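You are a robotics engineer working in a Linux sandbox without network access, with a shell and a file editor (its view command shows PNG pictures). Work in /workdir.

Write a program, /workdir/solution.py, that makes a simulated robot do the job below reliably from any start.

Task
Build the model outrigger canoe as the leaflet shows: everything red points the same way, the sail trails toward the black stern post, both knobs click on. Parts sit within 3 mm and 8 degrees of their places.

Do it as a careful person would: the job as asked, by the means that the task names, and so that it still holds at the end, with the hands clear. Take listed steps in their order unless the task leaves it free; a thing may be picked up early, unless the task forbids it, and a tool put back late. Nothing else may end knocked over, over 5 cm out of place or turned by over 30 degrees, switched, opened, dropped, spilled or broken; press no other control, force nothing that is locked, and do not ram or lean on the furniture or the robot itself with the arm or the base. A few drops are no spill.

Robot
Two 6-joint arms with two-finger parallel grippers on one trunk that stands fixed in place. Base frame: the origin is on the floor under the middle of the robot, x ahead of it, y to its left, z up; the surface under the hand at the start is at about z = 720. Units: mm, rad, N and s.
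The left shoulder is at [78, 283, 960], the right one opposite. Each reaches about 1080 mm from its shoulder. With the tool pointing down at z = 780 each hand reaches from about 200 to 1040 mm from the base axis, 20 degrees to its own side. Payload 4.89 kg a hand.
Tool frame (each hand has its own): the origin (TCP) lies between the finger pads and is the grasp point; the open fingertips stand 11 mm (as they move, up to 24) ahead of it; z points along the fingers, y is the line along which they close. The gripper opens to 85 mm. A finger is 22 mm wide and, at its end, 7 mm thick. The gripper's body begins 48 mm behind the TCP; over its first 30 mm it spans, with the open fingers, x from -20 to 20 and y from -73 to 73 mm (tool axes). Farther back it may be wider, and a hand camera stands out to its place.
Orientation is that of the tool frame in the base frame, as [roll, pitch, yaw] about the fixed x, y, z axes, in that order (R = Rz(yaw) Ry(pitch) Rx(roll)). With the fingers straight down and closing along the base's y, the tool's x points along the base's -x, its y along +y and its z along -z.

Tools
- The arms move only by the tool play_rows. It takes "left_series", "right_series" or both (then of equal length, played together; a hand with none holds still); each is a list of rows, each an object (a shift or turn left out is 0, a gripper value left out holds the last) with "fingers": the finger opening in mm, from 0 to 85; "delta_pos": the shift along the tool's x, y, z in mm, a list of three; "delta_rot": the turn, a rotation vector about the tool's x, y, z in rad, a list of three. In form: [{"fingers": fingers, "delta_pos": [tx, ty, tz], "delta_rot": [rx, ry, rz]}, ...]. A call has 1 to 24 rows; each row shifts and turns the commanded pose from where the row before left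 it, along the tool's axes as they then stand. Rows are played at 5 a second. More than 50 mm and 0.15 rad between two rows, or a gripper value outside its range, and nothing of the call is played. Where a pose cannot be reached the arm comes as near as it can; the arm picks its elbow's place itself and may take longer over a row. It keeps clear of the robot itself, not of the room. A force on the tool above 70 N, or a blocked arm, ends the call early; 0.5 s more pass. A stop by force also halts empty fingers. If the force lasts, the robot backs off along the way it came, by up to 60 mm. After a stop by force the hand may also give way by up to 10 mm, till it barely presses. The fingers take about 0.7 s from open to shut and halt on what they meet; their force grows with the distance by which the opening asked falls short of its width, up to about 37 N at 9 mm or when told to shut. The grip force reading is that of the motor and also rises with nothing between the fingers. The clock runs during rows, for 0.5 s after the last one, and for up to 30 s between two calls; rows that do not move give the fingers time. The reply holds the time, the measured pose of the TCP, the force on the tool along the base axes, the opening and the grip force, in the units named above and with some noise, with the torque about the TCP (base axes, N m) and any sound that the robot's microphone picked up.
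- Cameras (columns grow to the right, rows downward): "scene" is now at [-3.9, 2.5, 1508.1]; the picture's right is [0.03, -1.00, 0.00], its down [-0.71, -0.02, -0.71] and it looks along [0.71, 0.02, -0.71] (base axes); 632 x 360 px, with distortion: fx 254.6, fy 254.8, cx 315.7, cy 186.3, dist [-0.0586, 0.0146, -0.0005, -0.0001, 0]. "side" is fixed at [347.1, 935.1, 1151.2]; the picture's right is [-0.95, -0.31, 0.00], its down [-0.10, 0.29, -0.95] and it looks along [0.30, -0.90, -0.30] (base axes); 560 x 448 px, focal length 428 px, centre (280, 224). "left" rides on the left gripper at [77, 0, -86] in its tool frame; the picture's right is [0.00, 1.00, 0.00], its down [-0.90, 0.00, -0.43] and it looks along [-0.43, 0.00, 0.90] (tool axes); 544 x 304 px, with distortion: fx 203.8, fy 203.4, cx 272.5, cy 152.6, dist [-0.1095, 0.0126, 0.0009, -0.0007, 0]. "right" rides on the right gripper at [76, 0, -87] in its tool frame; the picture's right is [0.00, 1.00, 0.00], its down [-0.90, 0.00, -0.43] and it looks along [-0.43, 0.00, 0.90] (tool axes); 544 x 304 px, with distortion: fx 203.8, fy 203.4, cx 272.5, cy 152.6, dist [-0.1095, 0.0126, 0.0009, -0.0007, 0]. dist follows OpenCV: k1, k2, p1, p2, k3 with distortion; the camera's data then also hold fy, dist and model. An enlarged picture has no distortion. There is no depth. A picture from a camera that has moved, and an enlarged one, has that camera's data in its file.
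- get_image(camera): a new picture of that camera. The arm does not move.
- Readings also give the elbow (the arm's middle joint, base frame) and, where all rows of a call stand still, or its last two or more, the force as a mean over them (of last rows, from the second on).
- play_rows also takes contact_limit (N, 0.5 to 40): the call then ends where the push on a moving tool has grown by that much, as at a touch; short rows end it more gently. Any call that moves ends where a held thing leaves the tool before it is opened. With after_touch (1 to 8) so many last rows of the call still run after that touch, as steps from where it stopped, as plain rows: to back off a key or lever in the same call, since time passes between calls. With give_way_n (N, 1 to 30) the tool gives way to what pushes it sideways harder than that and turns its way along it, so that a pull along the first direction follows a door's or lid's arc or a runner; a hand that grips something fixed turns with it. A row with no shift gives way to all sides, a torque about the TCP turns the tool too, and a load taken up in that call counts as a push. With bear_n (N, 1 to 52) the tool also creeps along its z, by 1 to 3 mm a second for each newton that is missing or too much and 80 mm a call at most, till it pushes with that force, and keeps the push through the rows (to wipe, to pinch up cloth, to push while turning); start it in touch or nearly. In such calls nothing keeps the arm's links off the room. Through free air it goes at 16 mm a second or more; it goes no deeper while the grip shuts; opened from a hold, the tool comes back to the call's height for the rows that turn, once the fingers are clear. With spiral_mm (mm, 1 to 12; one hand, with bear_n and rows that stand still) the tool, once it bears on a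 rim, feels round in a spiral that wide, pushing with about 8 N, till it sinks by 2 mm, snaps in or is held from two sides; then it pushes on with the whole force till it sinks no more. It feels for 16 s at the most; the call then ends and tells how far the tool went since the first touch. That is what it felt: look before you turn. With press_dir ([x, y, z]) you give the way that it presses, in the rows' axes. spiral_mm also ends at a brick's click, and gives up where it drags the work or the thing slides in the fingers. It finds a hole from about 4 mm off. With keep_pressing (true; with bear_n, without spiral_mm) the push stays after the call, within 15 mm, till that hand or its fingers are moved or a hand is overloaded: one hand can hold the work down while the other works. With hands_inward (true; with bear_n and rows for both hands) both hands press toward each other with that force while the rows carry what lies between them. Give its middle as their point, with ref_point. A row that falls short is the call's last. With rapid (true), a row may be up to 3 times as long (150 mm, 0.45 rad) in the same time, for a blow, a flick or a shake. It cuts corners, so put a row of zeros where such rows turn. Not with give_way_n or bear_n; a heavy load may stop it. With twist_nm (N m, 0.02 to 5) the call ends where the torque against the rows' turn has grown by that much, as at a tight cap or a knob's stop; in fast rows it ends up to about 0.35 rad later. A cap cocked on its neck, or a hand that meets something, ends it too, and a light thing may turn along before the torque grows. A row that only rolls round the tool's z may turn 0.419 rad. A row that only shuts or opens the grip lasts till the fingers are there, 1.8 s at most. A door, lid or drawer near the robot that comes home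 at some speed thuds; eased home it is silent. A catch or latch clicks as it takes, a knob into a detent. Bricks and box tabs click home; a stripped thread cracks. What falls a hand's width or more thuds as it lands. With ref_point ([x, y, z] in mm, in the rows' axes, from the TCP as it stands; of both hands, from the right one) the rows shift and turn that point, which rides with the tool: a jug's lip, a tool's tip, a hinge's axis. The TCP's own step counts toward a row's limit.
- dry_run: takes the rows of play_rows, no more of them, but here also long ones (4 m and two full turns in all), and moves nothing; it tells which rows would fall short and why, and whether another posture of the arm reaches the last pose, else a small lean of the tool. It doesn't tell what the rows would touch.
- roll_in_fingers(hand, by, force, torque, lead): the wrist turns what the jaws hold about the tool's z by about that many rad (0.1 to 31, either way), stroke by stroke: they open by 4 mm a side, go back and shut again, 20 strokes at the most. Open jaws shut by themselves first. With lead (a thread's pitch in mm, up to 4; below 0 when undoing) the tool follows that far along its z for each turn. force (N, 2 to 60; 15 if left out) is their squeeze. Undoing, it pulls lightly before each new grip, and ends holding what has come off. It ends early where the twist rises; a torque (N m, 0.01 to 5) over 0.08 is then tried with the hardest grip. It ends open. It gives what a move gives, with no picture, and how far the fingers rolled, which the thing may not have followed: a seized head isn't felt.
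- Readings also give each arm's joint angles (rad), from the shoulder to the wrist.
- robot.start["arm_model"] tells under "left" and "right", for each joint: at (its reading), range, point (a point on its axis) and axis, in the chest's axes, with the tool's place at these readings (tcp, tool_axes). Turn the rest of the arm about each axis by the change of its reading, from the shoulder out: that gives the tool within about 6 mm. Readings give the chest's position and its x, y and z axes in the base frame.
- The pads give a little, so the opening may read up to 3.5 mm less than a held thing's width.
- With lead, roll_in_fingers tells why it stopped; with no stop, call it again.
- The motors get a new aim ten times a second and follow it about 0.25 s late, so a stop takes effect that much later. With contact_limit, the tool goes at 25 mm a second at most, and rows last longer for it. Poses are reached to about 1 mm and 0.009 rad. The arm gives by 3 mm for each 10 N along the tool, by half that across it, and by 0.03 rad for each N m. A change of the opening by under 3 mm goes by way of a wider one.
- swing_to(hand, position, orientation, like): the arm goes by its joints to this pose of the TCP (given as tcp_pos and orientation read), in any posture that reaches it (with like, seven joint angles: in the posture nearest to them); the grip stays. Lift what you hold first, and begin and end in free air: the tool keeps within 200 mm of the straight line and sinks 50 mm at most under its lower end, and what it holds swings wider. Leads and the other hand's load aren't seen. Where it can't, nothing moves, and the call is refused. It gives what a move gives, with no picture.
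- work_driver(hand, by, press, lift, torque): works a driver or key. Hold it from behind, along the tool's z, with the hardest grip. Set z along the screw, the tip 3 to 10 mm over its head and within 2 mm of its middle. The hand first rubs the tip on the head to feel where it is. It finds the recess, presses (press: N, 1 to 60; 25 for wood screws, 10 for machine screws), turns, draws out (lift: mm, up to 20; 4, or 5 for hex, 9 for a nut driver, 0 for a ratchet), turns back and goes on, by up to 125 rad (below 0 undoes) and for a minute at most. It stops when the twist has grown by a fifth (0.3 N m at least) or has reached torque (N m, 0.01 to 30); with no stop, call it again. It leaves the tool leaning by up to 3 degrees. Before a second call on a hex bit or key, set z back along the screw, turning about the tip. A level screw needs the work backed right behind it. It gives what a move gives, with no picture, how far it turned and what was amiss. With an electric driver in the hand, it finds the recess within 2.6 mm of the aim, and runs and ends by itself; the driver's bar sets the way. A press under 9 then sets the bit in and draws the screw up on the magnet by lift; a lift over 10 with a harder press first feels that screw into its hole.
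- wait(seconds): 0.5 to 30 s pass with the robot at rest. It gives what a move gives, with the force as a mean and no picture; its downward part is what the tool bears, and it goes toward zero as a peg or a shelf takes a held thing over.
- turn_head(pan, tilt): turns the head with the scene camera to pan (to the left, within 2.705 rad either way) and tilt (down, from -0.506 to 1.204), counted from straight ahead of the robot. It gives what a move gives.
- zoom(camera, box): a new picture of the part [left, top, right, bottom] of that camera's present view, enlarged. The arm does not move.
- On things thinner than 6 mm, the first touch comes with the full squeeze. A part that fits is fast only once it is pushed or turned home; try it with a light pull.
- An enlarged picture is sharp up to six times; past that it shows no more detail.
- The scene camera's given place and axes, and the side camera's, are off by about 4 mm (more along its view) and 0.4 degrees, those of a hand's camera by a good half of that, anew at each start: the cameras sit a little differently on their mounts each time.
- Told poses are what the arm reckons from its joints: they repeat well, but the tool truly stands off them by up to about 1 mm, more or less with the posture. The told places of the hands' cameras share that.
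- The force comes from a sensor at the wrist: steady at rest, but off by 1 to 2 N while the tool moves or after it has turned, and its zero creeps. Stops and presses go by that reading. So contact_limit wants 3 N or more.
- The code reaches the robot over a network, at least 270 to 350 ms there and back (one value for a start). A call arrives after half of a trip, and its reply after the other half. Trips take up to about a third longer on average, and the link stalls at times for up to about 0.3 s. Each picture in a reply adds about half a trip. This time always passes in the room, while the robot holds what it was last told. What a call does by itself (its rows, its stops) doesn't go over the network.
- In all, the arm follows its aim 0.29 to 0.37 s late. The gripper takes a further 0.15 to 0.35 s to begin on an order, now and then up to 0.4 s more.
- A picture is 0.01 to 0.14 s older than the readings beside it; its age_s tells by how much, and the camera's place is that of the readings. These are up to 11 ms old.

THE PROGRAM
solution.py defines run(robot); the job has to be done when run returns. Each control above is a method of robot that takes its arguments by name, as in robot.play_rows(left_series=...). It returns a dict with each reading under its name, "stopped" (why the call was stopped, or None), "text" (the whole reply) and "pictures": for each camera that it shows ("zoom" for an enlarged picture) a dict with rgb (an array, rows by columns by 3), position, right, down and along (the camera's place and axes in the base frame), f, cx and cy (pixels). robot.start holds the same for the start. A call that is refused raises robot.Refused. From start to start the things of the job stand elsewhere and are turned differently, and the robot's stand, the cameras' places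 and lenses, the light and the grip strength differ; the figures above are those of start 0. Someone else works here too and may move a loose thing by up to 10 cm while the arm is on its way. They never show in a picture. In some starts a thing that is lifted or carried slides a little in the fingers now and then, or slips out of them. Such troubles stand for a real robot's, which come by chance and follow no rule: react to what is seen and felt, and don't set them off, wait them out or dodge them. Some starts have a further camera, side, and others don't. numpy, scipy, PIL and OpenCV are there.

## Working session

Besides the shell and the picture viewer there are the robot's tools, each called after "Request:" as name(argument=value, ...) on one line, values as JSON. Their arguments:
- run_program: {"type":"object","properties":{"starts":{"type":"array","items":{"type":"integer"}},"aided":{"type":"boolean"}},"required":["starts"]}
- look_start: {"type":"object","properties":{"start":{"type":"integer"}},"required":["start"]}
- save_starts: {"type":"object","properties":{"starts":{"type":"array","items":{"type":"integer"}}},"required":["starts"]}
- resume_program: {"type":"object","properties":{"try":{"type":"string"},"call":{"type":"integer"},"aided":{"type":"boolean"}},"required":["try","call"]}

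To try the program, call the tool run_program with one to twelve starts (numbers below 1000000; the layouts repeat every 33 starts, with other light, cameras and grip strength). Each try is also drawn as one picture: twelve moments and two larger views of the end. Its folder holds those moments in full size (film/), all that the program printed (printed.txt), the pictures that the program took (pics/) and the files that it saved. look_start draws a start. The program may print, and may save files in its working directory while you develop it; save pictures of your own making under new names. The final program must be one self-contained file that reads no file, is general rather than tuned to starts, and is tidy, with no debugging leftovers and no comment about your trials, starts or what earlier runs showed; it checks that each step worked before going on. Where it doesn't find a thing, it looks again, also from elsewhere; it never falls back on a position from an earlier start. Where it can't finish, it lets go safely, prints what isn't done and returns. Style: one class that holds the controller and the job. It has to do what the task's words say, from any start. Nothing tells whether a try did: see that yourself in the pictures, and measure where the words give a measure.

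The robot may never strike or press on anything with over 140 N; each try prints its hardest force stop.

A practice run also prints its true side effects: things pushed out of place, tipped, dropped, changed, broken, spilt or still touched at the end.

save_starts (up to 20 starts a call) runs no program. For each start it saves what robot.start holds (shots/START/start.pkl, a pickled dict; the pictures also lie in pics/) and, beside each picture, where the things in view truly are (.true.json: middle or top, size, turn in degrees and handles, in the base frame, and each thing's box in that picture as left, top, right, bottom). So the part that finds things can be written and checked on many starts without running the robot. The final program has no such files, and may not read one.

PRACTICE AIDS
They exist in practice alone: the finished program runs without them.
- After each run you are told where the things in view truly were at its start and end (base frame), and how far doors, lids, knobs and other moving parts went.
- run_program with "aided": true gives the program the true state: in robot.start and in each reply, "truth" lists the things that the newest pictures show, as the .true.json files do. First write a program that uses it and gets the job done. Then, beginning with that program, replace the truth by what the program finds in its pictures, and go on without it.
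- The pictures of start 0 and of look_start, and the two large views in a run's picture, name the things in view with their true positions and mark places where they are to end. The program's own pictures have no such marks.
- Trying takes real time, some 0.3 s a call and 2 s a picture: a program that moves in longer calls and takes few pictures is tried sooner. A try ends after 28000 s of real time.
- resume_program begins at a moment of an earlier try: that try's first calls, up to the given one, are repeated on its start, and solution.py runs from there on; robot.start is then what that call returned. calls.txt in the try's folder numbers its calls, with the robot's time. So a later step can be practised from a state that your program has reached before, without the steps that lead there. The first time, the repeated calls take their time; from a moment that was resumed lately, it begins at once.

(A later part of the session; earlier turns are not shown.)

Request:
run_program(starts=[4,13,17,18,19,33,34,36,38,39,40,42], aided=true)

```text
start 4: the program ran to its end; ended at 809 s after 327 calls; force stops 0; side effects: none; picture: runs/016_start4/film.png
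truly, at the start (base frame, mm): outrigger float middle [837.0, -491.0, 731.0], turned -1.0 degrees; strut middle [960.0, 116.0, 743.0], turned 113.0 degrees; boom middle [561.0, -223.0, 725.0], turned -11.0 degrees; strut middle [909.0, 279.0, 743.0], turned -7.0 degrees; boom middle [726.0, -389.0, 725.0], turned -124.0 degrees; canoe seat middle [844.0, -383.0, 724.0], turned 134.0 degrees; prow board middle [978.0, 34.0, 726.0], turned 92.0 degrees; stern post middle [805.0, 161.0, 779.0], turned -93.0 degrees; mast middle [696.0, 181.0, 777.0], turned -93.0 degrees; sail middle [866.0, 176.0, 855.0], turned -93.0 degrees; boom knob middle [958.0, -185.0, 728.0], turned -64.0 degrees; boom knob middle [728.0, -557.0, 728.0], turned 102.0 degrees; parts block middle [756.0, 178.0, 746.0], turned -93.0 degrees
truly, at the end (base frame, mm): outrigger float middle [770.0, -150.0, 755.0], turned -90.0 degrees; strut middle [770.0, -60.0, 777.0], turned 104.0 degrees; boom middle [827.0, -60.0, 793.0], turned 90.0 degrees; strut middle [770.0, -201.0, 777.0], turned -27.0 degrees; boom middle [827.0, -201.0, 793.0], turned -90.0 degrees; canoe seat middle [885.0, -104.0, 792.0], turned 90.0 degrees; prow board middle [885.0, -304.0, 798.0], turned -90.0 degrees; stern post middle [885.0, 34.0, 825.0], turned -89.0 degrees; mast middle [885.0, -155.0, 817.0], turned -120.0 degrees; sail middle [884.0, -105.0, 948.0], turned -91.0 degrees; boom knob middle [885.0, -200.0, 807.0], turned -56.0 degrees; boom knob middle [885.0, -60.0, 807.0], turned -167.0 degrees; green coral middle [759.0, -617.0, 749.0], turned -90.0 degrees; pink coral middle [759.0, -673.0, 753.0], turned -90.0 degrees; ballast weight middle [740.0, -765.0, 728.0], turned -90.0 degrees; purple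 coral middle [813.0, -618.0, 757.0], turned -90.0 degrees
the fingers did not get hold of the prow board
the canoe is built

start 13: the program ran to its end; ended at 657 s after 295 calls; force stops 0; side effects: none; picture: runs/016_start13/film.png
truly, at the start (base frame, mm): outrigger float middle [736.0, -481.0, 731.0], turned -7.0 degrees; strut middle [833.0, 110.0, 743.0], turned -49.0 degrees; boom middle [417.0, -207.0, 725.0], turned 24.0 degrees; strut middle [705.0, 135.0, 743.0], turned -153.0 degrees; boom middle [507.0, -416.0, 725.0], turned -49.0 degrees; canoe seat middle [766.0, -368.0, 724.0], turned -26.0 degrees; prow board middle [493.0, 348.0, 726.0], turned -60.0 degrees; stern post middle [824.0, 238.0, 779.0], turned -104.0 degrees; mast middle [721.0, 280.0, 777.0], turned -104.0 degrees; sail middle [887.0, 241.0, 855.0], turned -104.0 degrees; boom knob middle [902.0, -443.0, 728.0], turned 160.0 degrees; boom knob middle [847.0, -180.0, 728.0], turned -140.0 degrees; parts block middle [780.0, 265.0, 746.0], turned -104.0 degrees; canoe hull middle [685.0, -80.0, 764.0], turned -90.0 degrees
truly, at the end (base frame, mm): outrigger float middle [620.0, -100.0, 755.0], turned -90.0 degrees; strut middle [619.0, -10.0, 777.0], turned -121.0 degrees; boom middle [677.0, -10.0, 793.0], turned 90.0 degrees; strut middle [620.0, -150.0, 777.0], turned 180.0 degrees; boom middle [677.0, -150.0, 793.0], turned 90.0 degrees; canoe seat middle [735.0, -54.0, 792.0], turned -90.0 degrees; prow board middle [735.0, -254.0, 798.0], turned -90.0 degrees; stern post middle [735.0, 85.0, 825.0], turned -90.0 degrees; mast middle [735.0, -104.0, 817.0], turned -136.0 degrees; sail middle [734.0, -53.0, 947.0], turned -88.0 degrees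; boom knob middle [735.0, -150.0, 807.0], turned -160.0 degrees; boom knob middle [735.0, -10.0, 807.0], turned -129.0 degrees; pink coral middle [609.0, -623.0, 753.0], turned -90.0 degrees; green coral middle [609.0, -567.0, 749.0], turned -90.0 degrees; yellow coral middle [663.0, -623.0, 761.0], turned -40.0 degrees; purple coral middle [663.0, -568.0, 757.0], turned -90.0 degrees
the fingers did not get hold of the boom
no grip reaches the boom
the canoe is built

start 17: the program ran to its end; ended at 951 s after 412 calls; force stops 0; side effects: none; picture: runs/016_start17/film.png
truly, at the start (base frame, mm): outrigger float middle [822.0, -394.0, 731.0], turned -174.0 degrees; strut middle [810.0, 187.0, 743.0], turned 51.0 degrees; boom middle [720.0, -232.0, 725.0], turned -60.0 degrees; strut middle [522.0, 208.0, 743.0], turned -28.0 degrees; boom middle [810.0, -54.0, 725.0], turned -174.0 degrees; canoe seat middle [550.0, -385.0, 724.0], turned 16.0 degrees; prow board middle [625.0, 446.0, 726.0], turned -158.0 degrees; stern post middle [785.0, 337.0, 779.0], turned -91.0 degrees; mast middle [675.0, 354.0, 777.0], turned -91.0 degrees; sail middle [846.0, 354.0, 855.0], turned -91.0 degrees; boom knob middle [765.0, -319.0, 728.0], turned 43.0 degrees; boom knob middle [835.0, -336.0, 728.0], turned -120.0 degrees; canoe hull middle [685.0, 20.0, 764.0], turned -90.0 degrees; parts block middle [735.0, 353.0, 746.0], turned -91.0 degrees; green coral middle [609.0, -467.0, 749.0], turned -90.0 degrees; purple coral middle [663.0, -468.0, 757.0], turned -90.0 degrees
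truly, at the end (base frame, mm): outrigger float middle [620.0, 0.0, 755.0], turned -90.0 degrees; boom middle [678.0, 90.0, 793.0], turned -90.0 degrees; strut middle [620.0, -51.0, 777.0], turned -45.0 degrees; boom middle [677.0, -51.0, 793.0], turned 91.0 degrees; canoe seat middle [735.0, 45.0, 792.0], turned 90.0 degrees; prow board middle [735.0, -154.0, 798.0], turned -90.0 degrees; stern post middle [735.0, 185.0, 825.0], turned -90.0 degrees; mast middle [735.0, -4.0, 817.0], turned -120.0 degrees; sail middle [734.0, 45.0, 948.0], turned -90.0 degrees; boom knob middle [735.0, -50.0, 807.0], turned -170.0 degrees; boom knob middle [735.0, 90.0, 807.0], turned 123.0 degrees; pink coral middle [609.0, -523.0, 753.0], turned -90.0 degrees; ballast weight middle [590.0, -615.0, 728.0], turned -90.0 degrees; green coral middle [609.0, -467.0, 749.0], turned -90.0 degrees; yellow coral middle [663.0, -523.0, 761.0], turned -40.0 degrees; purple coral middle [663.0, -468.0, 757.0], turned -90.0 degrees
the knob has slipped
the right hand was stopped in row 1 (right hand): the held thing left the tool; the commanded pose is now the measured one
the canoe is built

start 18: the program ran to its end; ended at 625 s after 271 calls; force stops 0; side effects: none; picture: runs/016_start18/film.png
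truly, at the start (base frame, mm): outrigger float middle [741.0, -337.0, 731.0], turned -2.0 degrees; strut middle [962.0, 427.0, 743.0], turned -100.0 degrees; boom middle [740.0, -240.0, 725.0], turned -90.0 degrees; strut middle [567.0, 363.0, 743.0], turned 140.0 degrees; boom middle [552.0, -217.0, 725.0], turned -107.0 degrees; canoe seat middle [827.0, -285.0, 724.0], turned 100.0 degrees; prow board middle [599.0, 241.0, 726.0], turned 112.0 degrees; stern post middle [851.0, 289.0, 779.0], turned -96.0 degrees; mast middle [743.0, 315.0, 777.0], turned -96.0 degrees; sail middle [912.0, 301.0, 855.0], turned -96.0 degrees; boom knob middle [955.0, -308.0, 728.0], turned 155.0 degrees; boom knob middle [623.0, -134.0, 728.0], turned 79.0 degrees; parts block middle [802.0, 309.0, 746.0], turned -96.0 degrees; canoe hull middle [785.0, 20.0, 764.0], turned -90.0 degrees
truly, at the end (base frame, mm): outrigger float middle [721.0, 0.0, 755.0], turned -90.0 degrees; strut middle [721.0, 90.0, 777.0], turned 165.0 degrees; boom middle [778.0, -50.0, 793.0], turned -90.0 degrees; strut middle [721.0, -50.0, 777.0], turned 111.0 degrees; boom middle [778.0, 91.0, 793.0], turned -90.0 degrees; canoe seat middle [836.0, 46.0, 792.0], turned 90.0 degrees; prow board middle [835.0, -154.0, 798.0], turned -90.0 degrees; stern post middle [836.0, 186.0, 825.0], turned -90.0 degrees; mast middle [835.0, -4.0, 817.0], turned -135.0 degrees; sail middle [835.0, 47.0, 948.0], turned -92.0 degrees; boom knob middle [835.0, -50.0, 807.0], turned -142.0 degrees; boom knob middle [835.0, 90.0, 807.0], turned 104.0 degrees; pink coral middle [709.0, -523.0, 753.0], turned -90.0 degrees; ballast weight middle [690.0, -615.0, 728.0], turned -90.0 degrees; green coral middle [709.0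, -467.0, 749.0], turned -90.0 degrees; yellow coral middle [763.0, -523.0, 761.0], turned -40.0 degrees
the canoe is built

start 19: the program ran to its end; ended at 697 s after 305 calls; force stops 0; side effects: none; picture: runs/016_start19/film.png
truly, at the start (base frame, mm): outrigger float middle [856.0, -253.0, 731.0], turned -5.0 degrees; strut middle [651.0, 432.0, 743.0], turned 74.0 degrees; boom middle [723.0, -173.0, 725.0], turned -93.0 degrees; strut middle [1044.0, 383.0, 743.0], turned -155.0 degrees; boom middle [601.0, 0.0, 725.0], turned 11.0 degrees; canoe seat middle [851.0, -327.0, 724.0], turned -87.0 degrees; prow board middle [585.0, 268.0, 726.0], turned -7.0 degrees; stern post middle [890.0, 370.0, 779.0], turned -86.0 degrees; mast middle [779.0, 377.0, 777.0], turned -86.0 degrees; sail middle [948.0, 392.0, 855.0], turned -86.0 degrees; boom knob middle [965.0, -87.0, 728.0], turned -76.0 degrees; boom knob middle [834.0, -194.0, 728.0], turned 180.0 degrees; parts block middle [839.0, 381.0, 746.0], turned -86.0 degrees
truly, at the end (base frame, mm): outrigger float middle [769.0, 50.0, 755.0], turned -90.0 degrees; strut middle [769.0, 0.0, 777.0], turned 72.0 degrees; boom middle [827.0, 0.0, 793.0], turned -90.0 degrees; strut middle [770.0, 139.0, 777.0], turned 74.0 degrees; boom middle [827.0, 139.0, 793.0], turned -90.0 degrees; canoe seat middle [884.0, 95.0, 792.0], turned 90.0 degrees; prow board middle [884.0, -104.0, 798.0], turned -90.0 degrees; stern post middle [884.0, 234.0, 825.0], turned -90.0 degrees; mast middle [885.0, 46.0, 817.0], turned -7.0 degrees; sail middle [887.0, 95.0, 948.0], turned -94.0 degrees; boom knob middle [884.0, 0.0, 807.0], turned -95.0 degrees; boom knob middle [885.0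, 140.0, 807.0], turned -144.0 degrees; ballast weight middle [740.0, -565.0, 728.0], turned -90.0 degrees; pink coral middle [759.0, -473.0, 753.0], turned -90.0 degrees; green coral middle [759.0, -417.0, 749.0], turned -90.0 degrees; yellow coral middle [813.0, -473.0, 761.0], turned -40.0 degrees
the left hand was stopped in row 8 (left hand): the held thing left the tool; the commanded pose is now the measured one
the mast has slipped
the canoe is built

start 33: the program ran to its end; ended at 925 s after 389 calls; force stops 0; side effects: none; picture: runs/016_start33/film.png
truly, at the start (base frame, mm): outrigger float middle [696.0, -321.0, 731.0], turned -18.0 degrees; strut middle [1023.0, 332.0, 743.0], turned -69.0 degrees; boom middle [928.0, -233.0, 725.0], turned -170.0 degrees; strut middle [684.0, 289.0, 743.0], turned -62.0 degrees; boom middle [592.0, -215.0, 725.0], turned -72.0 degrees; canoe seat middle [804.0, -155.0, 724.0], turned 102.0 degrees; prow board middle [473.0, 249.0, 726.0], turned 79.0 degrees; stern post middle [795.0, 370.0, 779.0], turned -90.0 degrees; mast middle [685.0, 385.0, 777.0], turned -90.0 degrees; sail middle [855.0, 388.0, 855.0], turned -90.0 degrees; boom knob middle [865.0, -88.0, 728.0], turned 19.0 degrees; boom knob middle [867.0, -272.0, 728.0], turned -44.0 degrees; parts block middle [745.0, 385.0, 746.0], turned -90.0 degrees; green coral middle [659.0, -417.0, 749.0], turned -90.0 degrees
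truly, at the end (base frame, mm): outrigger float middle [670.0, 49.0, 755.0], turned -90.0 degrees; strut middle [553.0, 140.0, 728.0], turned -90.0 degrees; boom middle [728.0, 0.0, 793.0], turned -90.0 degrees; strut middle [670.0, -1.0, 777.0], turned -75.0 degrees; boom middle [728.0, 139.0, 793.0], turned -90.0 degrees; canoe seat middle [786.0, 96.0, 792.0], turned 90.0 degrees; prow board middle [785.0, -104.0, 798.0], turned -90.0 degrees; stern post middle [786.0, 234.0, 825.0], turned -90.0 degrees; mast middle [785.0, 45.0, 817.0], turned -116.0 degrees; sail middle [784.0, 95.0, 948.0], turned -89.0 degrees; boom knob middle [785.0, 0.0, 807.0], turned 43.0 degrees; boom knob middle [785.0, 140.0, 807.0], turned -24.0 degrees; ballast weight middle [640.0, -565.0, 728.0], turned -90.0 degrees; pink coral middle [659.0, -473.0, 753.0], turned -90.0 degrees; green coral middle [659.0, -417.0, 749.0], turned -90.0 degrees; yellow coral middle [713.0, -473.0, 761.0], turned -40.0 degrees
the boom does not go home
the left hand fell short
the boom cannot be put in with this grip
the canoe is built

start 34: the program ran to its end; ended at 432 s after 119 calls; force stops 0; side effects: none; picture: runs/016_start34/film.png
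truly, at the start (base frame, mm): outrigger float middle [931.0, -310.0, 731.0], turned -158.0 degrees; strut middle [884.0, 123.0, 743.0], turned -130.0 degrees; boom middle [625.0, -165.0, 725.0], turned 100.0 degrees; strut middle [611.0, -46.0, 743.0], turned 175.0 degrees; boom middle [639.0, -286.0, 725.0], turned 105.0 degrees; canoe seat middle [750.0, -176.0, 724.0], turned -141.0 degrees; prow board middle [534.0, 316.0, 726.0], turned 42.0 degrees; stern post middle [816.0, 354.0, 779.0], turned -81.0 degrees; mast middle [705.0, 352.0, 777.0], turned -81.0 degrees; sail middle [873.0, 382.0, 855.0], turned -81.0 degrees; boom knob middle [816.0, -206.0, 728.0], turned 84.0 degrees; boom knob middle [870.0, -22.0, 728.0], turned 68.0 degrees; parts block middle [765.0, 361.0, 746.0], turned -81.0 degrees; green coral middle [659.0, -417.0, 749.0], turned -90.0 degrees; canoe hull middle [735.0, 70.0, 764.0], turned -90.0 degrees
truly, at the end (base frame, mm): outrigger float middle [720.0, 44.0, 745.0], turned -85.0 degrees; strut middle [884.0, 123.0, 743.0], turned -130.0 degrees; boom middle [625.0, -165.0, 725.0], turned 100.0 degrees; strut middle [611.0, -46.0, 743.0], turned 175.0 degrees; boom middle [639.0, -286.0, 725.0], turned 105.0 degrees; canoe seat middle [750.0, -176.0, 724.0], turned -141.0 degrees; prow board middle [534.0, 316.0, 726.0], turned 42.0 degrees; stern post middle [816.0, 354.0, 779.0], turned -81.0 degrees; mast middle [705.0, 352.0, 777.0], turned -81.0 degrees; sail middle [873.0, 382.0, 855.0], turned -81.0 degrees; boom knob middle [816.0, -206.0, 728.0], turned 84.0 degrees; boom knob middle [870.0, -22.0, 728.0], turned 68.0 degrees; ballast weight middle [640.0, -565.0, 728.0], turned -90.0 degrees; pink coral middle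 [659.0, -473.0, 753.0], turned -90.0 degrees; green coral middle [659.0, -417.0, 749.0], turned -90.0 degrees; yellow coral middle [713.0, -473.0, 761.0], turned -40.0 degrees
the float has slipped
the right hand was stopped in row 1 (right hand): the held thing left the tool; the commanded pose is now the measured one
no grip reaches the float
no grip reaches the float
no grip reaches the float
not built in: float, strut, strut, boom, boom, knob, knob, seat, prow board, stern post, mast, sail

start 36: the program ran to its end; ended at 630 s after 280 calls; force stops 0; side effects: none; picture: runs/016_start36/film.png
truly, at the start (base frame, mm): outrigger float middle [1046.0, -343.0, 731.0], turned 113.0 degrees; strut middle [1006.0, 300.0, 743.0], turned -121.0 degrees; boom middle [597.0, -180.0, 725.0], turned -91.0 degrees; strut middle [625.0, 61.0, 743.0], turned -116.0 degrees; boom middle [755.0, -309.0, 725.0], turned 88.0 degrees; canoe seat middle [858.0, -234.0, 724.0], turned 92.0 degrees; prow board middle [547.0, 241.0, 726.0], turned 124.0 degrees; stern post middle [845.0, 320.0, 779.0], turned -90.0 degrees; mast middle [735.0, 335.0, 777.0], turned -90.0 degrees; sail middle [905.0, 338.0, 855.0], turned -90.0 degrees; boom knob middle [914.0, -129.0, 728.0], turned -136.0 degrees; boom knob middle [861.0, -309.0, 728.0], turned 106.0 degrees; green coral middle [709.0, -467.0, 749.0], turned -90.0 degrees; purple coral middle [763.0, -468.0, 757.0], turned -90.0 degrees; pink coral middle [709.0, -523.0, 753.0], turned -90.0 degrees; pink coral middle [817.0, -467.0, 753.0], turned -40.0 degrees
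truly, at the end (base frame, mm): outrigger float middle [720.0, 0.0, 755.0], turned -90.0 degrees; strut middle [720.0, 90.0, 777.0], turned -134.0 degrees; boom middle [778.0, 90.0, 793.0], turned -90.0 degrees; strut middle [720.0, -51.0, 777.0], turned -136.0 degrees; boom middle [778.0, -50.0, 793.0], turned 90.0 degrees; canoe seat middle [835.0, 46.0, 792.0], turned 90.0 degrees; prow board middle [835.0, -154.0, 798.0], turned -90.0 degrees; stern post middle [835.0, 185.0, 825.0], turned -90.0 degrees; mast middle [836.0, -4.0, 817.0], turned -121.0 degrees; sail middle [838.0, 45.0, 948.0], turned -92.0 degrees; boom knob middle [835.0, -50.0, 807.0], turned -122.0 degrees; boom knob middle [835.0, 90.0, 807.0], turned 131.0 degrees; pink coral middle [709.0, -523.0, 753.0], turned -90.0 degrees; ballast weight middle [690.0, -615.0, 728.0], turned -90.0 degrees; green coral middle [709.0, -467.0, 749.0], turned -90.0 degrees; yellow coral middle [763.0, -523.0, 761.0], turned -40.0 degrees
the canoe is built

start 38: the program ran to its end; ended at 585 s after 266 calls; force stops 0; side effects: none; picture: runs/016_start38/film.png
truly, at the start (base frame, mm): outrigger float middle [1038.0, -429.0, 731.0], turned 14.0 degrees; strut middle [708.0, -51.0, 743.0], turned -38.0 degrees; boom middle [635.0, -117.0, 725.0], turned 158.0 degrees; strut middle [679.0, 72.0, 743.0], turned -91.0 degrees; boom middle [673.0, -290.0, 725.0], turned 34.0 degrees; canoe seat middle [812.0, -323.0, 724.0], turned -150.0 degrees; prow board middle [908.0, 196.0, 726.0], turned 1.0 degrees; stern post middle [831.0, 299.0, 779.0], turned -85.0 degrees; mast middle [720.0, 303.0, 777.0], turned -85.0 degrees; sail middle [889.0, 323.0, 855.0], turned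 -84.0 degrees; boom knob middle [1054.0, -337.0, 728.0], turned 114.0 degrees; boom knob middle [918.0, -293.0, 728.0], turned -56.0 degrees; green coral middle [759.0, -517.0, 749.0], turned -90.0 degrees; parts block middle [780.0, 309.0, 746.0], turned -85.0 degrees; purple coral middle [813.0, -518.0, 757.0], turned -90.0 degrees; pink coral middle [759.0, -573.0, 753.0], turned -90.0 degrees
truly, at the end (base frame, mm): outrigger float middle [771.0, -50.0, 755.0], turned -90.0 degrees; strut middle [770.0, 40.0, 777.0], turned -43.0 degrees; boom middle [828.0, 40.0, 793.0], turned -90.0 degrees; strut middle [771.0, -100.0, 777.0], turned -103.0 degrees; boom middle [828.0, -100.0, 793.0], turned 90.0 degrees; canoe seat middle [886.0, -4.0, 792.0], turned -90.0 degrees; prow board middle [886.0, -204.0, 798.0], turned -90.0 degrees; stern post middle [885.0, 135.0, 825.0], turned -90.0 degrees; mast middle [886.0, -54.0, 817.0], turned -174.0 degrees; sail middle [884.0, -4.0, 948.0], turned -90.0 degrees; boom knob middle [886.0, -100.0, 807.0], turned 110.0 degrees; boom knob middle [886.0, 40.0, 807.0], turned -29.0 degrees; pink coral middle [759.0, -573.0, 753.0], turned -90.0 degrees; green coral middle [759.0, -517.0, 749.0], turned -90.0 degrees; ballast weight middle [740.0, -665.0, 728.0], turned -90.0 degrees; yellow coral middle [813.0, -573.0, 761.0], turned -40.0 degrees
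the canoe is built

start 39: the program ran to its end; ended at 623 s after 274 calls; force stops 0; side effects: none; picture: runs/016_start39/film.png
truly, at the start (base frame, mm): outrigger float middle [777.0, -344.0, 731.0], turned 5.0 degrees; strut middle [810.0, 446.0, 743.0], turned -93.0 degrees; boom middle [599.0, -78.0, 725.0], turned 166.0 degrees; strut middle [463.0, 271.0, 743.0], turned -32.0 degrees; boom middle [707.0, -237.0, 725.0], turned 119.0 degrees; canoe seat middle [868.0, -83.0, 724.0], turned 12.0 degrees; prow board middle [692.0, 421.0, 726.0], turned 0.0 degrees; stern post middle [801.0, 319.0, 779.0], turned -90.0 degrees; mast middle [691.0, 334.0, 777.0], turned -90.0 degrees; sail middle [861.0, 337.0, 855.0], turned -90.0 degrees; boom knob middle [634.0, -402.0, 728.0], turned -6.0 degrees; boom knob middle [764.0, -396.0, 728.0], turned -144.0 degrees; parts block middle [751.0, 334.0, 746.0], turned -90.0 degrees; canoe hull middle [735.0, 20.0, 764.0], turned -90.0 degrees
truly, at the end (base frame, mm): outrigger float middle [670.0, 0.0, 755.0], turned -90.0 degrees; strut middle [670.0, 90.0, 777.0], turned -94.0 degrees; boom middle [728.0, 90.0, 793.0], turned 90.0 degrees; strut middle [670.0, -50.0, 777.0], turned -62.0 degrees; boom middle [728.0, -50.0, 793.0], turned 90.0 degrees; canoe seat middle [785.0, 46.0, 792.0], turned 90.0 degrees; prow board middle [785.0, -154.0, 798.0], turned -90.0 degrees; stern post middle [785.0, 185.0, 825.0], turned -90.0 degrees; mast middle [785.0, -4.0, 817.0], turned -121.0 degrees; sail middle [784.0, 45.0, 948.0], turned -89.0 degrees; boom knob middle [785.0, -50.0, 807.0], turned 67.0 degrees; boom knob middle [785.0, 90.0, 807.0], turned -66.0 degrees; pink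 coral middle [659.0, -523.0, 753.0], turned -90.0 degrees; ballast weight middle [640.0, -615.0, 728.0], turned -90.0 degrees; green coral middle [659.0, -467.0, 749.0], turned -90.0 degrees; yellow coral middle [713.0, -523.0, 761.0], turned -40.0 degrees
the canoe is built

start 40: the program ran to its end; ended at 701 s after 291 calls; force stops 0; side effects: none; picture: runs/016_start40/film.png
truly, at the start (base frame, mm): outrigger float middle [733.0, -384.0, 731.0], turned 174.0 degrees; strut middle [578.0, 141.0, 743.0], turned -46.0 degrees; boom middle [620.0, -287.0, 725.0], turned -88.0 degrees; strut middle [725.0, 406.0, 743.0], turned -168.0 degrees; boom middle [690.0, -322.0, 725.0], turned 91.0 degrees; canoe seat middle [844.0, -304.0, 724.0], turned -179.0 degrees; prow board middle [994.0, 286.0, 726.0], turned -92.0 degrees; stern post middle [795.0, 270.0, 779.0], turned -90.0 degrees; mast middle [685.0, 285.0, 777.0], turned -90.0 degrees; sail middle [855.0, 288.0, 855.0], turned -90.0 degrees; boom knob middle [713.0, -443.0, 728.0], turned -44.0 degrees; boom knob middle [523.0, -154.0, 728.0], turned -172.0 degrees; parts block middle [745.0, 285.0, 746.0], turned -90.0 degrees; canoe hull middle [735.0, -30.0, 764.0], turned -90.0 degrees
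truly, at the end (base frame, mm): outrigger float middle [670.0, -50.0, 755.0], turned -90.0 degrees; strut middle [670.0, -101.0, 777.0], turned -57.0 degrees; boom middle [727.0, -100.0, 793.0], turned -90.0 degrees; strut middle [670.0, 39.0, 777.0], turned 172.0 degrees; boom middle [727.0, 40.0, 793.0], turned 90.0 degrees; canoe seat middle [784.0, -4.0, 792.0], turned -90.0 degrees; prow board middle [785.0, -204.0, 798.0], turned -90.0 degrees; stern post middle [785.0, 135.0, 825.0], turned -90.0 degrees; mast middle [785.0, -54.0, 817.0], turned -120.0 degrees; sail middle [784.0, -5.0, 948.0], turned -90.0 degrees; boom knob middle [785.0, 40.0, 807.0], turned 20.0 degrees; boom knob middle [785.0, -100.0, 807.0], turned -156.0 degrees; pink coral middle [659.0, -573.0, 753.0], turned -90.0 degrees; green coral middle [659.0, -517.0, 749.0], turned -90.0 degrees; ballast weight middle [640.0, -665.0, 728.0], turned -90.0 degrees; yellow coral middle [713.0, -573.0, 761.0], turned -40.0 degrees
the canoe is built

start 42: the program ran to its end; ended at 725 s after 333 calls; force stops 0; side effects: none; picture: runs/016_start42/film.png
truly, at the start (base frame, mm): outrigger float middle [685.0, -350.0, 731.0], turned -6.0 degrees; strut middle [550.0, 265.0, 743.0], turned -97.0 degrees; boom middle [620.0, -199.0, 725.0], turned 90.0 degrees; strut middle [910.0, 254.0, 743.0], turned 144.0 degrees; boom middle [651.0, -290.0, 725.0], turned -89.0 degrees; canoe seat middle [780.0, -265.0, 724.0], turned 175.0 degrees; prow board middle [494.0, 419.0, 726.0], turned 39.0 degrees; stern post middle [756.0, 352.0, 779.0], turned -97.0 degrees; mast middle [648.0, 380.0, 777.0], turned -97.0 degrees; sail middle [817.0, 363.0, 855.0], turned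 -97.0 degrees; boom knob middle [914.0, -271.0, 728.0], turned 152.0 degrees; boom knob middle [727.0, -227.0, 728.0], turned 27.0 degrees; canoe hull middle [685.0, 20.0, 764.0], turned -90.0 degrees; parts block middle [708.0, 373.0, 746.0], turned -97.0 degrees
truly, at the end (base frame, mm): outrigger float middle [620.0, -1.0, 755.0], turned -90.0 degrees; strut middle [620.0, -50.0, 777.0], turned 113.0 degrees; boom middle [677.0, -51.0, 793.0], turned 90.0 degrees; strut middle [620.0, 89.0, 777.0], turned 64.0 degrees; boom middle [677.0, 89.0, 793.0], turned -90.0 degrees; canoe seat middle [735.0, 45.0, 792.0], turned -90.0 degrees; prow board middle [735.0, -154.0, 798.0], turned -90.0 degrees; stern post middle [735.0, 185.0, 825.0], turned -89.0 degrees; mast middle [735.0, -4.0, 817.0], turned -135.0 degrees; sail middle [735.0, 47.0, 947.0], turned -90.0 degrees; boom knob middle [735.0, -50.0, 807.0], turned 105.0 degrees; boom knob middle [735.0, 90.0, 807.0], turned 86.0 degrees; pink coral middle [609.0, -523.0, 753.0], turned -90.0 degrees; ballast weight middle [590.0, -615.0, 728.0], turned -90.0 degrees; green coral middle [609.0, -467.0, 749.0], turned -90.0 degrees; yellow coral middle [663.0, -523.0, 761.0], turned -40.0 degrees
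the right hand was stopped in row 8 (right hand): the held thing left the tool; the commanded pose is now the measured one
the strut has slipped
the fingers did not get hold of the seat
the canoe is built
```

```bash
cd /workdir; cat dev/lg.sh; grep -n "STEP\|TROUBLE" runs/016_start33/log.txt | cut -c1-150 | head -12; bash dev/lg.sh 016_start33 3 70 | cut -c1-210
```

```text
#!/bin/bash
# lg.sh RUN STEP [maxlines]
awk -v s="STEP $2 " 'index($0,s){p=1} /Traceback/{exit} p' /workdir/runs/$1/log.txt | sed -e 's/ c=[0-9]*//' -e 's/  */ /g' -e 's/\[ /[/g' | head -${3:-30} | cut -c1-200
31:[40 t=125 c=49] STEP 0 float
40:[61 t=187 c=52] STEP 1 strut
48:[78 t=222 c=56] STEP 2 strut
58:[99 t=269 c=60] STEP 3 boom
107:[165 t=419 c=65] TROUBLE the boom does not go home ['build', 'insert', 'peck']
108:[167 t=426 c=66] TROUBLE the left hand fell short ['recover', 'look_round', 'look_round', 'overview', 'park', 'travel']
109:[167 t=426 c=66] TROUBLE the boom cannot be put in with this grip ['build', 'insert']
157:[216 t=550 c=109] STEP 4 boom
165:[234 t=591 c=112] STEP 5 knob
174:[251 t=625 c=114] STEP 6 knob
183:[267 t=656 c=116] STEP 7 seat
191:[284 t=690 c=118] STEP 8 prow board
[99 t=269] STEP 3 boom
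[101 t=275] PICK boom left cost 1.4 None w 14 tilt 1 at [592.1 -214.7 725.1] b 0.89 err [0.1 0.3 0.1]
[104 t=282] grasped left w 14.0 miss [0.7,-1.1,0.0] [0.0,-0.3,0.1]° F [-0.3, -0.6, 0.1]
[109 t=291] hand [-0.3,0.2,-0.2] [0.0,0.0,0.0]° s0.83 w 14.0 err0 [-0.6 0.3 0.3] err [-0.2 0.5 0.5] yaw -90 tilt 1 | hull [0.8,-0.1,0.0] s0.77
 off [0.5,1.1,31.1] [0.2,-0.2,-0.1]° F [0.4, 0.5, 0.9]
[112 t=296] hand [0.0,0.0,-0.2] [0.0,-2.2,-0.1]° s0.71 w 14.0 err0 [-0.7 0.6 -1. ] err [-0.7 0.6 -0.7] yaw -90 tilt 5 | hull [-0.2,-0.3,-0.4] s0.74
 off [1.6,0.9,16.1] [2.7,-0.1,0.0]° F [0.3, -0.2, 0.3]
[116 t=304] hand [-0.2,0.0,-0.7] [0.1,-6.7,-0.1]° s0.82 w 14.0 err0 [0.3 0.7 -0.9] err [0.6 0.7 -0.2] yaw -90 tilt 8 | hull [0.0,0.7,-0.2] s0.78
 off [0.4,0.5,12.6] [7.2,0.0,0.3]° F [-0.2, 0.1, 0.9]
[120 t=312] hand [0.1,-0.1,-0.8] [-0.1,-7.7,0.1]° s0.79 w 14.0 err0 [0.1 1.2 -1.8] err [0.2 1.1 -1. ] yaw -90 tilt 8 | hull [-0.3,0.0,-0.4] s0.79
 off [1.3,1.1,11.9] [8.0,0.1,-0.2]° F [-0.1, -0.2, 0.5]
[124 t=320] hand [0.3,0.2,-1.0] [0.2,-7.8,-0.3]° s0.82 w 14.0 err0 [0.1 0.8 -2.4] err [0.1 1. -1.3] yaw -90 tilt 8 | hull [0.0,0.6,-0.6] s0.81
 off [0.4,0.5,10.8] [7.9,-0.1,0.1]° F [0.5, -0.9, 1.4]
[128 t=327] hand [-0.2,-0.1,-0.3] [-0.1,-0.9,0.2]° s0.74 w 14.0 err0 [0. 0.8 -2.1] err [0.4 0.7 -1.8] yaw -90 tilt 5 | hull [0.1,-0.4,-0.4] s0.84
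 off [0.6,2.1,15.0] [1.2,-0.1,-0.1]° F [0.6, -0.2, 1.2]
[132 t=335] hand [0.7,0.2,-0.6] [0.2,-7.8,-0.1]° s0.79 w 14.0 err0 [0.9 1. -2.7] err [0.5 1.1 -1.9] yaw -90 tilt 8 | hull [-0.2,0.1,-0.4] s0.85
 off [0.3,0.1,10.0] [8.0,-0.2,0.1]° F [-0.4, -0.3, 0.8]
[138 t=347] hand [0.8,-0.4,-1.4] [-0.4,-16.3,0.2]° s0.77 w 14.0 err0 [0.5 1.4 -3.7] err [0.6 1.1 -2.1] yaw -90 tilt 17 | hull [0.0,0.0,-0.5] s0.84
 off [0.3,1.3,-3.1] [16.1,0.4,-0.2]° F [-3.0, -0.0, 0.1]
 [140] TEXT time_s: 352.8
left_tcp_pos: [739.5, 139.7, 829.5]
left_orientation: [-3.136, -0.763, 3.131]
left_contact_force: [-0.2, -0.1, -0.2]
left_ft_torque: [0.04, -0.01, -0.04]
left_grip_width: 14.0
left_gripper_force: 29.3
left_joint angles: [0.169, 1.419, 0.0, 0.028, 0.691, 1.456, 0.115]
left_elbow: [472.9
[142 t=358] hand [0.6,0.2,-0.4] [0.3,-11.3,-0.1]° s0.70 w 14.0 err0 [0.7 0.7 -4. ] err [0.5 0.9 -3.3] yaw -91 tilt 19 | hull [0.2,0.2,-0.3] s0.82
 off [0.3,4.0,-0.4] [17.2,-0.4,-0.1]° F [-0.2, -1.9, 1.2]
 [144] TEXT time_s: 363.2
left_tcp_pos: [739.4, 140.5, 828.0]
left_orientation: [-3.136, -0.767, 3.14]
left_contact_force: [0.4, -0.3, 0.2]
left_ft_torque: [0.03, -0.01, -0.05]
left_grip_width: 14.0
left_gripper_force: 29.9
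left_joint angles: [0.168, 1.408, 0.0, 0.054, 0.703, 1.45, 0.12]
left_elbow: [472.1, 343
[146 t=369] hand [0.1,-0.1,0.0] [0.0,-0.1,0.0]° s0.67 w 14.0 err0 [0.4 0.7 -3.4] err [0.4 0.6 -3.3] yaw -90 tilt 19 | hull [0.1,0.2,-0.5] s0.79
 off [-0.5,4.6,-0.3] [17.4,-0.3,0.4]° F [0.5, -0.1, 1.2]
[150 t=379] hand [0.0,0.0,0.0] [0.0,-0.2,0.0]° s0.68 w 14.0 err0 [-0.1 1.1 -3.3] err [-0.2 1.1 -3.3] yaw -90 tilt 19 | hull [-0.3,-0.1,-0.3] s0.78
 off [-0.7,4.2,-0.5] [17.6,-0.3,0.5]° F [0.7, 0.1, 0.7]
[154 t=389] hand [0.0,0.0,0.0] [-0.1,0.0,0.1]° s0.72 w 14.0 err0 [0.1 0.1 -3.1] err [0.1 0.1 -3. ] yaw -90 tilt 19 | hull [0.4,0.0,-0.3] s0.79
 off [-1.0,4.5,-0.2] [17.4,-0.4,0.4]° F [0.3, 0.0, 1.3]
[158 t=399] hand [0.0,0.0,-0.1] [0.1,0.0,-0.1]° s0.68 w 14.0 err0 [0.1 0.9 -3.1] err [0.2 0.8 -3.1] yaw -90 tilt 19 | hull [0.1,0.0,-0.4] s0.81
 off [-0.9,4.5,-0.1] [17.4,-0.3,0.5]° F [0.1, -0.5, 1.0]
[162 t=409] hand [0.1,0.0,0.0] [0.0,-0.1,0.0]° s0.69 w 14.0 err0 [0.1 0.8 -3.1] err [0. 0.8 -3. ] yaw -90 tilt 19 | hull [-0.1,0.1,-0.3] s0.77
 off [-0.8,4.3,-0.2] [17.6,-0.4,0.6]° F [0.6, -1.3, 1.2]
[165 t=419] TROUBLE the boom does not go home ['build', 'insert', 'peck']
[167 t=426] TROUBLE the left hand fell short ['recover', 'look_round', 'look_round', 'overview', 'park', 'travel']
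[167 t=426] TROUBLE the boom cannot be put in with this grip ['build', 'insert']
 fixture hull ['0.55', '0.55']
 fixture block ['0.84']
 fixture leaflet ['0.61']
 fixture rack ['0.78']
[178] t=432 cpu=79 looked round missing []
 hull [784.8 70.2 720.4] [-0. 0. -90.1] err None
 block [744.3 384.2 720.2] [-0.2 0. -90.2] err None
 leaflet [925.9 84.7 720.8] [-0.2 0.1 -92. ] err None
 rack [738.1 -442.9 720.3] [-0.1 0.2 -90. ] err None
 mast [683.3 384.5 777.9] up [-0. -0. 1.] b 1.01 err [-1.7 -0.5 0.9]
 stern post [792.2 368.8 779.2] up [0. -0. 1.] b 0.86 err [-2.8 -1.2 0.2]
 sail [853.5 387.2 855. ] up [0. -0. 1.] b 0.95 err [-1.5 -0.8 -0. ]
 boom [922.8 -231. 725.4] up [0. -0. 1.] b 0.83 err [-5.2 2. 0.4]
 seat [801. -153. 724.5] up [0. 0. 1.] b 0.69 err [-3. 2. 0.5]
 knob [863.1 -270.1 728.7] up [0. -0. 1.] b 0.91 err [-3.9 1.9 0.7]
 prow board [472.9 249.3 726.7] up [-0. 1. 0.] b 0.73 err [-0.1 0.3 0.7]
 knob [863.8 -88.3 728.5] up [-0. -0. 1.] b 0.85 err [-1.2 -0.3 0.5]
 seat [1135.4 365.5 735.5] up [-1. 0. -0.] b 0.50 err [331.4 520.5 11.5]
```

```bash
cd /workdir && sed -n 40,57p runs/016_start33/log.txt | cut -c1-200; cat dev/see.py; python3 dev/see.py 016_start33 0.8 3 109 112 116 120 128 132 138 95 98
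```

```text
[61 t=187 c=52] STEP 1 strut
[64 t=195 c=55] PICK strut left cost 2.9 None w 15 tilt 0 at [683.8 289.7 743.3] b 0.73 err [-0.2  0.7  0.3]
[67 t=202 c=55]   grasped left w 14.4 miss [-0.1,-0.3,-0.3] [0.0,0.0,0.0]° F [-0.2, 0.1, 0.0]
[72 t=210 c=55]  hand [0.0,0.0,0.1] [0.1,-0.3,-0.1]° s0.48 w 14.4 err0 [0.2 0.3 0.6] err [0.2 0.4 0.5] yaw -75 tilt 0 | hull [1.3,0.6,0.0] s0.66
      off [-1.0,-1.0,21.1] [0.2,0.3,0.3]° F [0.7, 0.2, 0.5]
[75 t=217 c=56]  hand [0.2,-0.1,0.2] [0.1,0.2,0.0]° s0.44 w 14.4 err0 [-0.3  0.3  0. ] err [-0.2  0.  -0.2] yaw -75 tilt 0 | hull [-0.3,-0.3,-0.4] s0.70
      off [0.7,-0.1,-0.3] [0.3,0.1,0.3]° F [-0.2, -0.1, 0.9]
[78 t=222 c=56]   VERIFY True [0.9,-0.1,0.0] [0.3,-0.3,0.0]° b 0.78 seen 1.00 goal-truth [0.1 1.  0.5] yaw -75 tilt 0 | hull [-0.3,0.2,-0.4] s0.77
[78 t=222 c=56] STEP 2 strut
[81 t=231 c=58] PICK strut left cost 8.3 None w 15 tilt 61 at [1022.2  333.5  743.2] b 0.71 err [-0.8  1.5  0.2]
[84 t=239 c=58]   grasped left w 14.8 miss [0.2,0.2,0.4] [-0.1,0.1,-0.2]° F [-0.3, 0.3, -0.4]
[89 t=250 c=59]  hand [0.1,0.0,0.1] [0.0,-0.2,-0.1]° s0.61 w 14.8 err0 [0.3 1.3 1. ] err [0.4 1.2 1. ] yaw -99 tilt 1 | hull [-0.6,0.0,-0.6] s0.69
      off [1.4,0.0,23.2] [0.0,0.3,0.2]° F [-0.1, -0.1, 0.1]
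[92 t=256 c=59]  hand [0.4,0.0,0.4] [0.0,0.6,-0.1]° s0.52 w 14.8 err0 [0.2 1.  0.4] err [0.2 0.4 0.5] yaw -100 tilt 1 | hull [-0.4,0.1,-0.5] s0.60
      off [1.5,-0.2,1.6] [-0.1,-0.5,-0.2]° F [-0.5, -0.1, 1.6]
[96 t=264 c=60]  hand [0.1,0.0,0.2] [0.0,0.6,-0.1]° s0.56 w 14.8 err0 [-0.2  0.9  0.3] err [-0.2  0.8  0.3] yaw -100 tilt 1 | hull [0.0,-0.1,-0.7] s0.61
      off [1.3,0.5,1.5] [-0.1,-0.6,-0.2]° F [-0.3, 0.4, 2.1]
[99 t=269 c=60]   VERIFY True [0.2,0.4,0.2] [0.2,-0.5,0.0]° b 0.75 seen 0.99 goal-truth [-0.7  0.9  0.5] yaw -101 tilt 0 | hull [0.1,0.0,-0.4] s0.67
"python3 dev/see.py RUN scale cols n n n ... : views with the world as known after them"
exec(open('/workdir/dev/off.py').read())
run=sys.argv[1]; L=views(run); ims=[]
for n in map(int,sys.argv[4:]):
    b,v,d=load(run,n); b2=load(run,L[min(L.index(n)+1,len(L)-1)])[0]
    ims.append(show(b2,v,float(sys.argv[2]),f"{n} {d['stack'][-1]}"))
if ims: mont(ims,'/tmp/m.png',int(sys.argv[3]))
else: print([(n,load(run,n)[2]['stack'][-1]) for n in L])Traceback (most recent call last):
  File "/workdir/dev/see.py", line 5, in <module>
    b,v,d=load(run,n); b2=load(run,L[min(L.index(n)+1,len(L)-1)])[0]
          ~~~~^^^^^^^
  File "<string>", line 72, in load
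  File "<string>", line 46, in load
FileNotFoundError: [Errno 2] No such file or directory: '/workdir/runs/016_start33/v/095.pkl'
```

```bash
cd /workdir && python3 dev/see.py 016_start33 0.8 3 109 112 116 120 128 132 138 96 99
```

```text
(no output)
```

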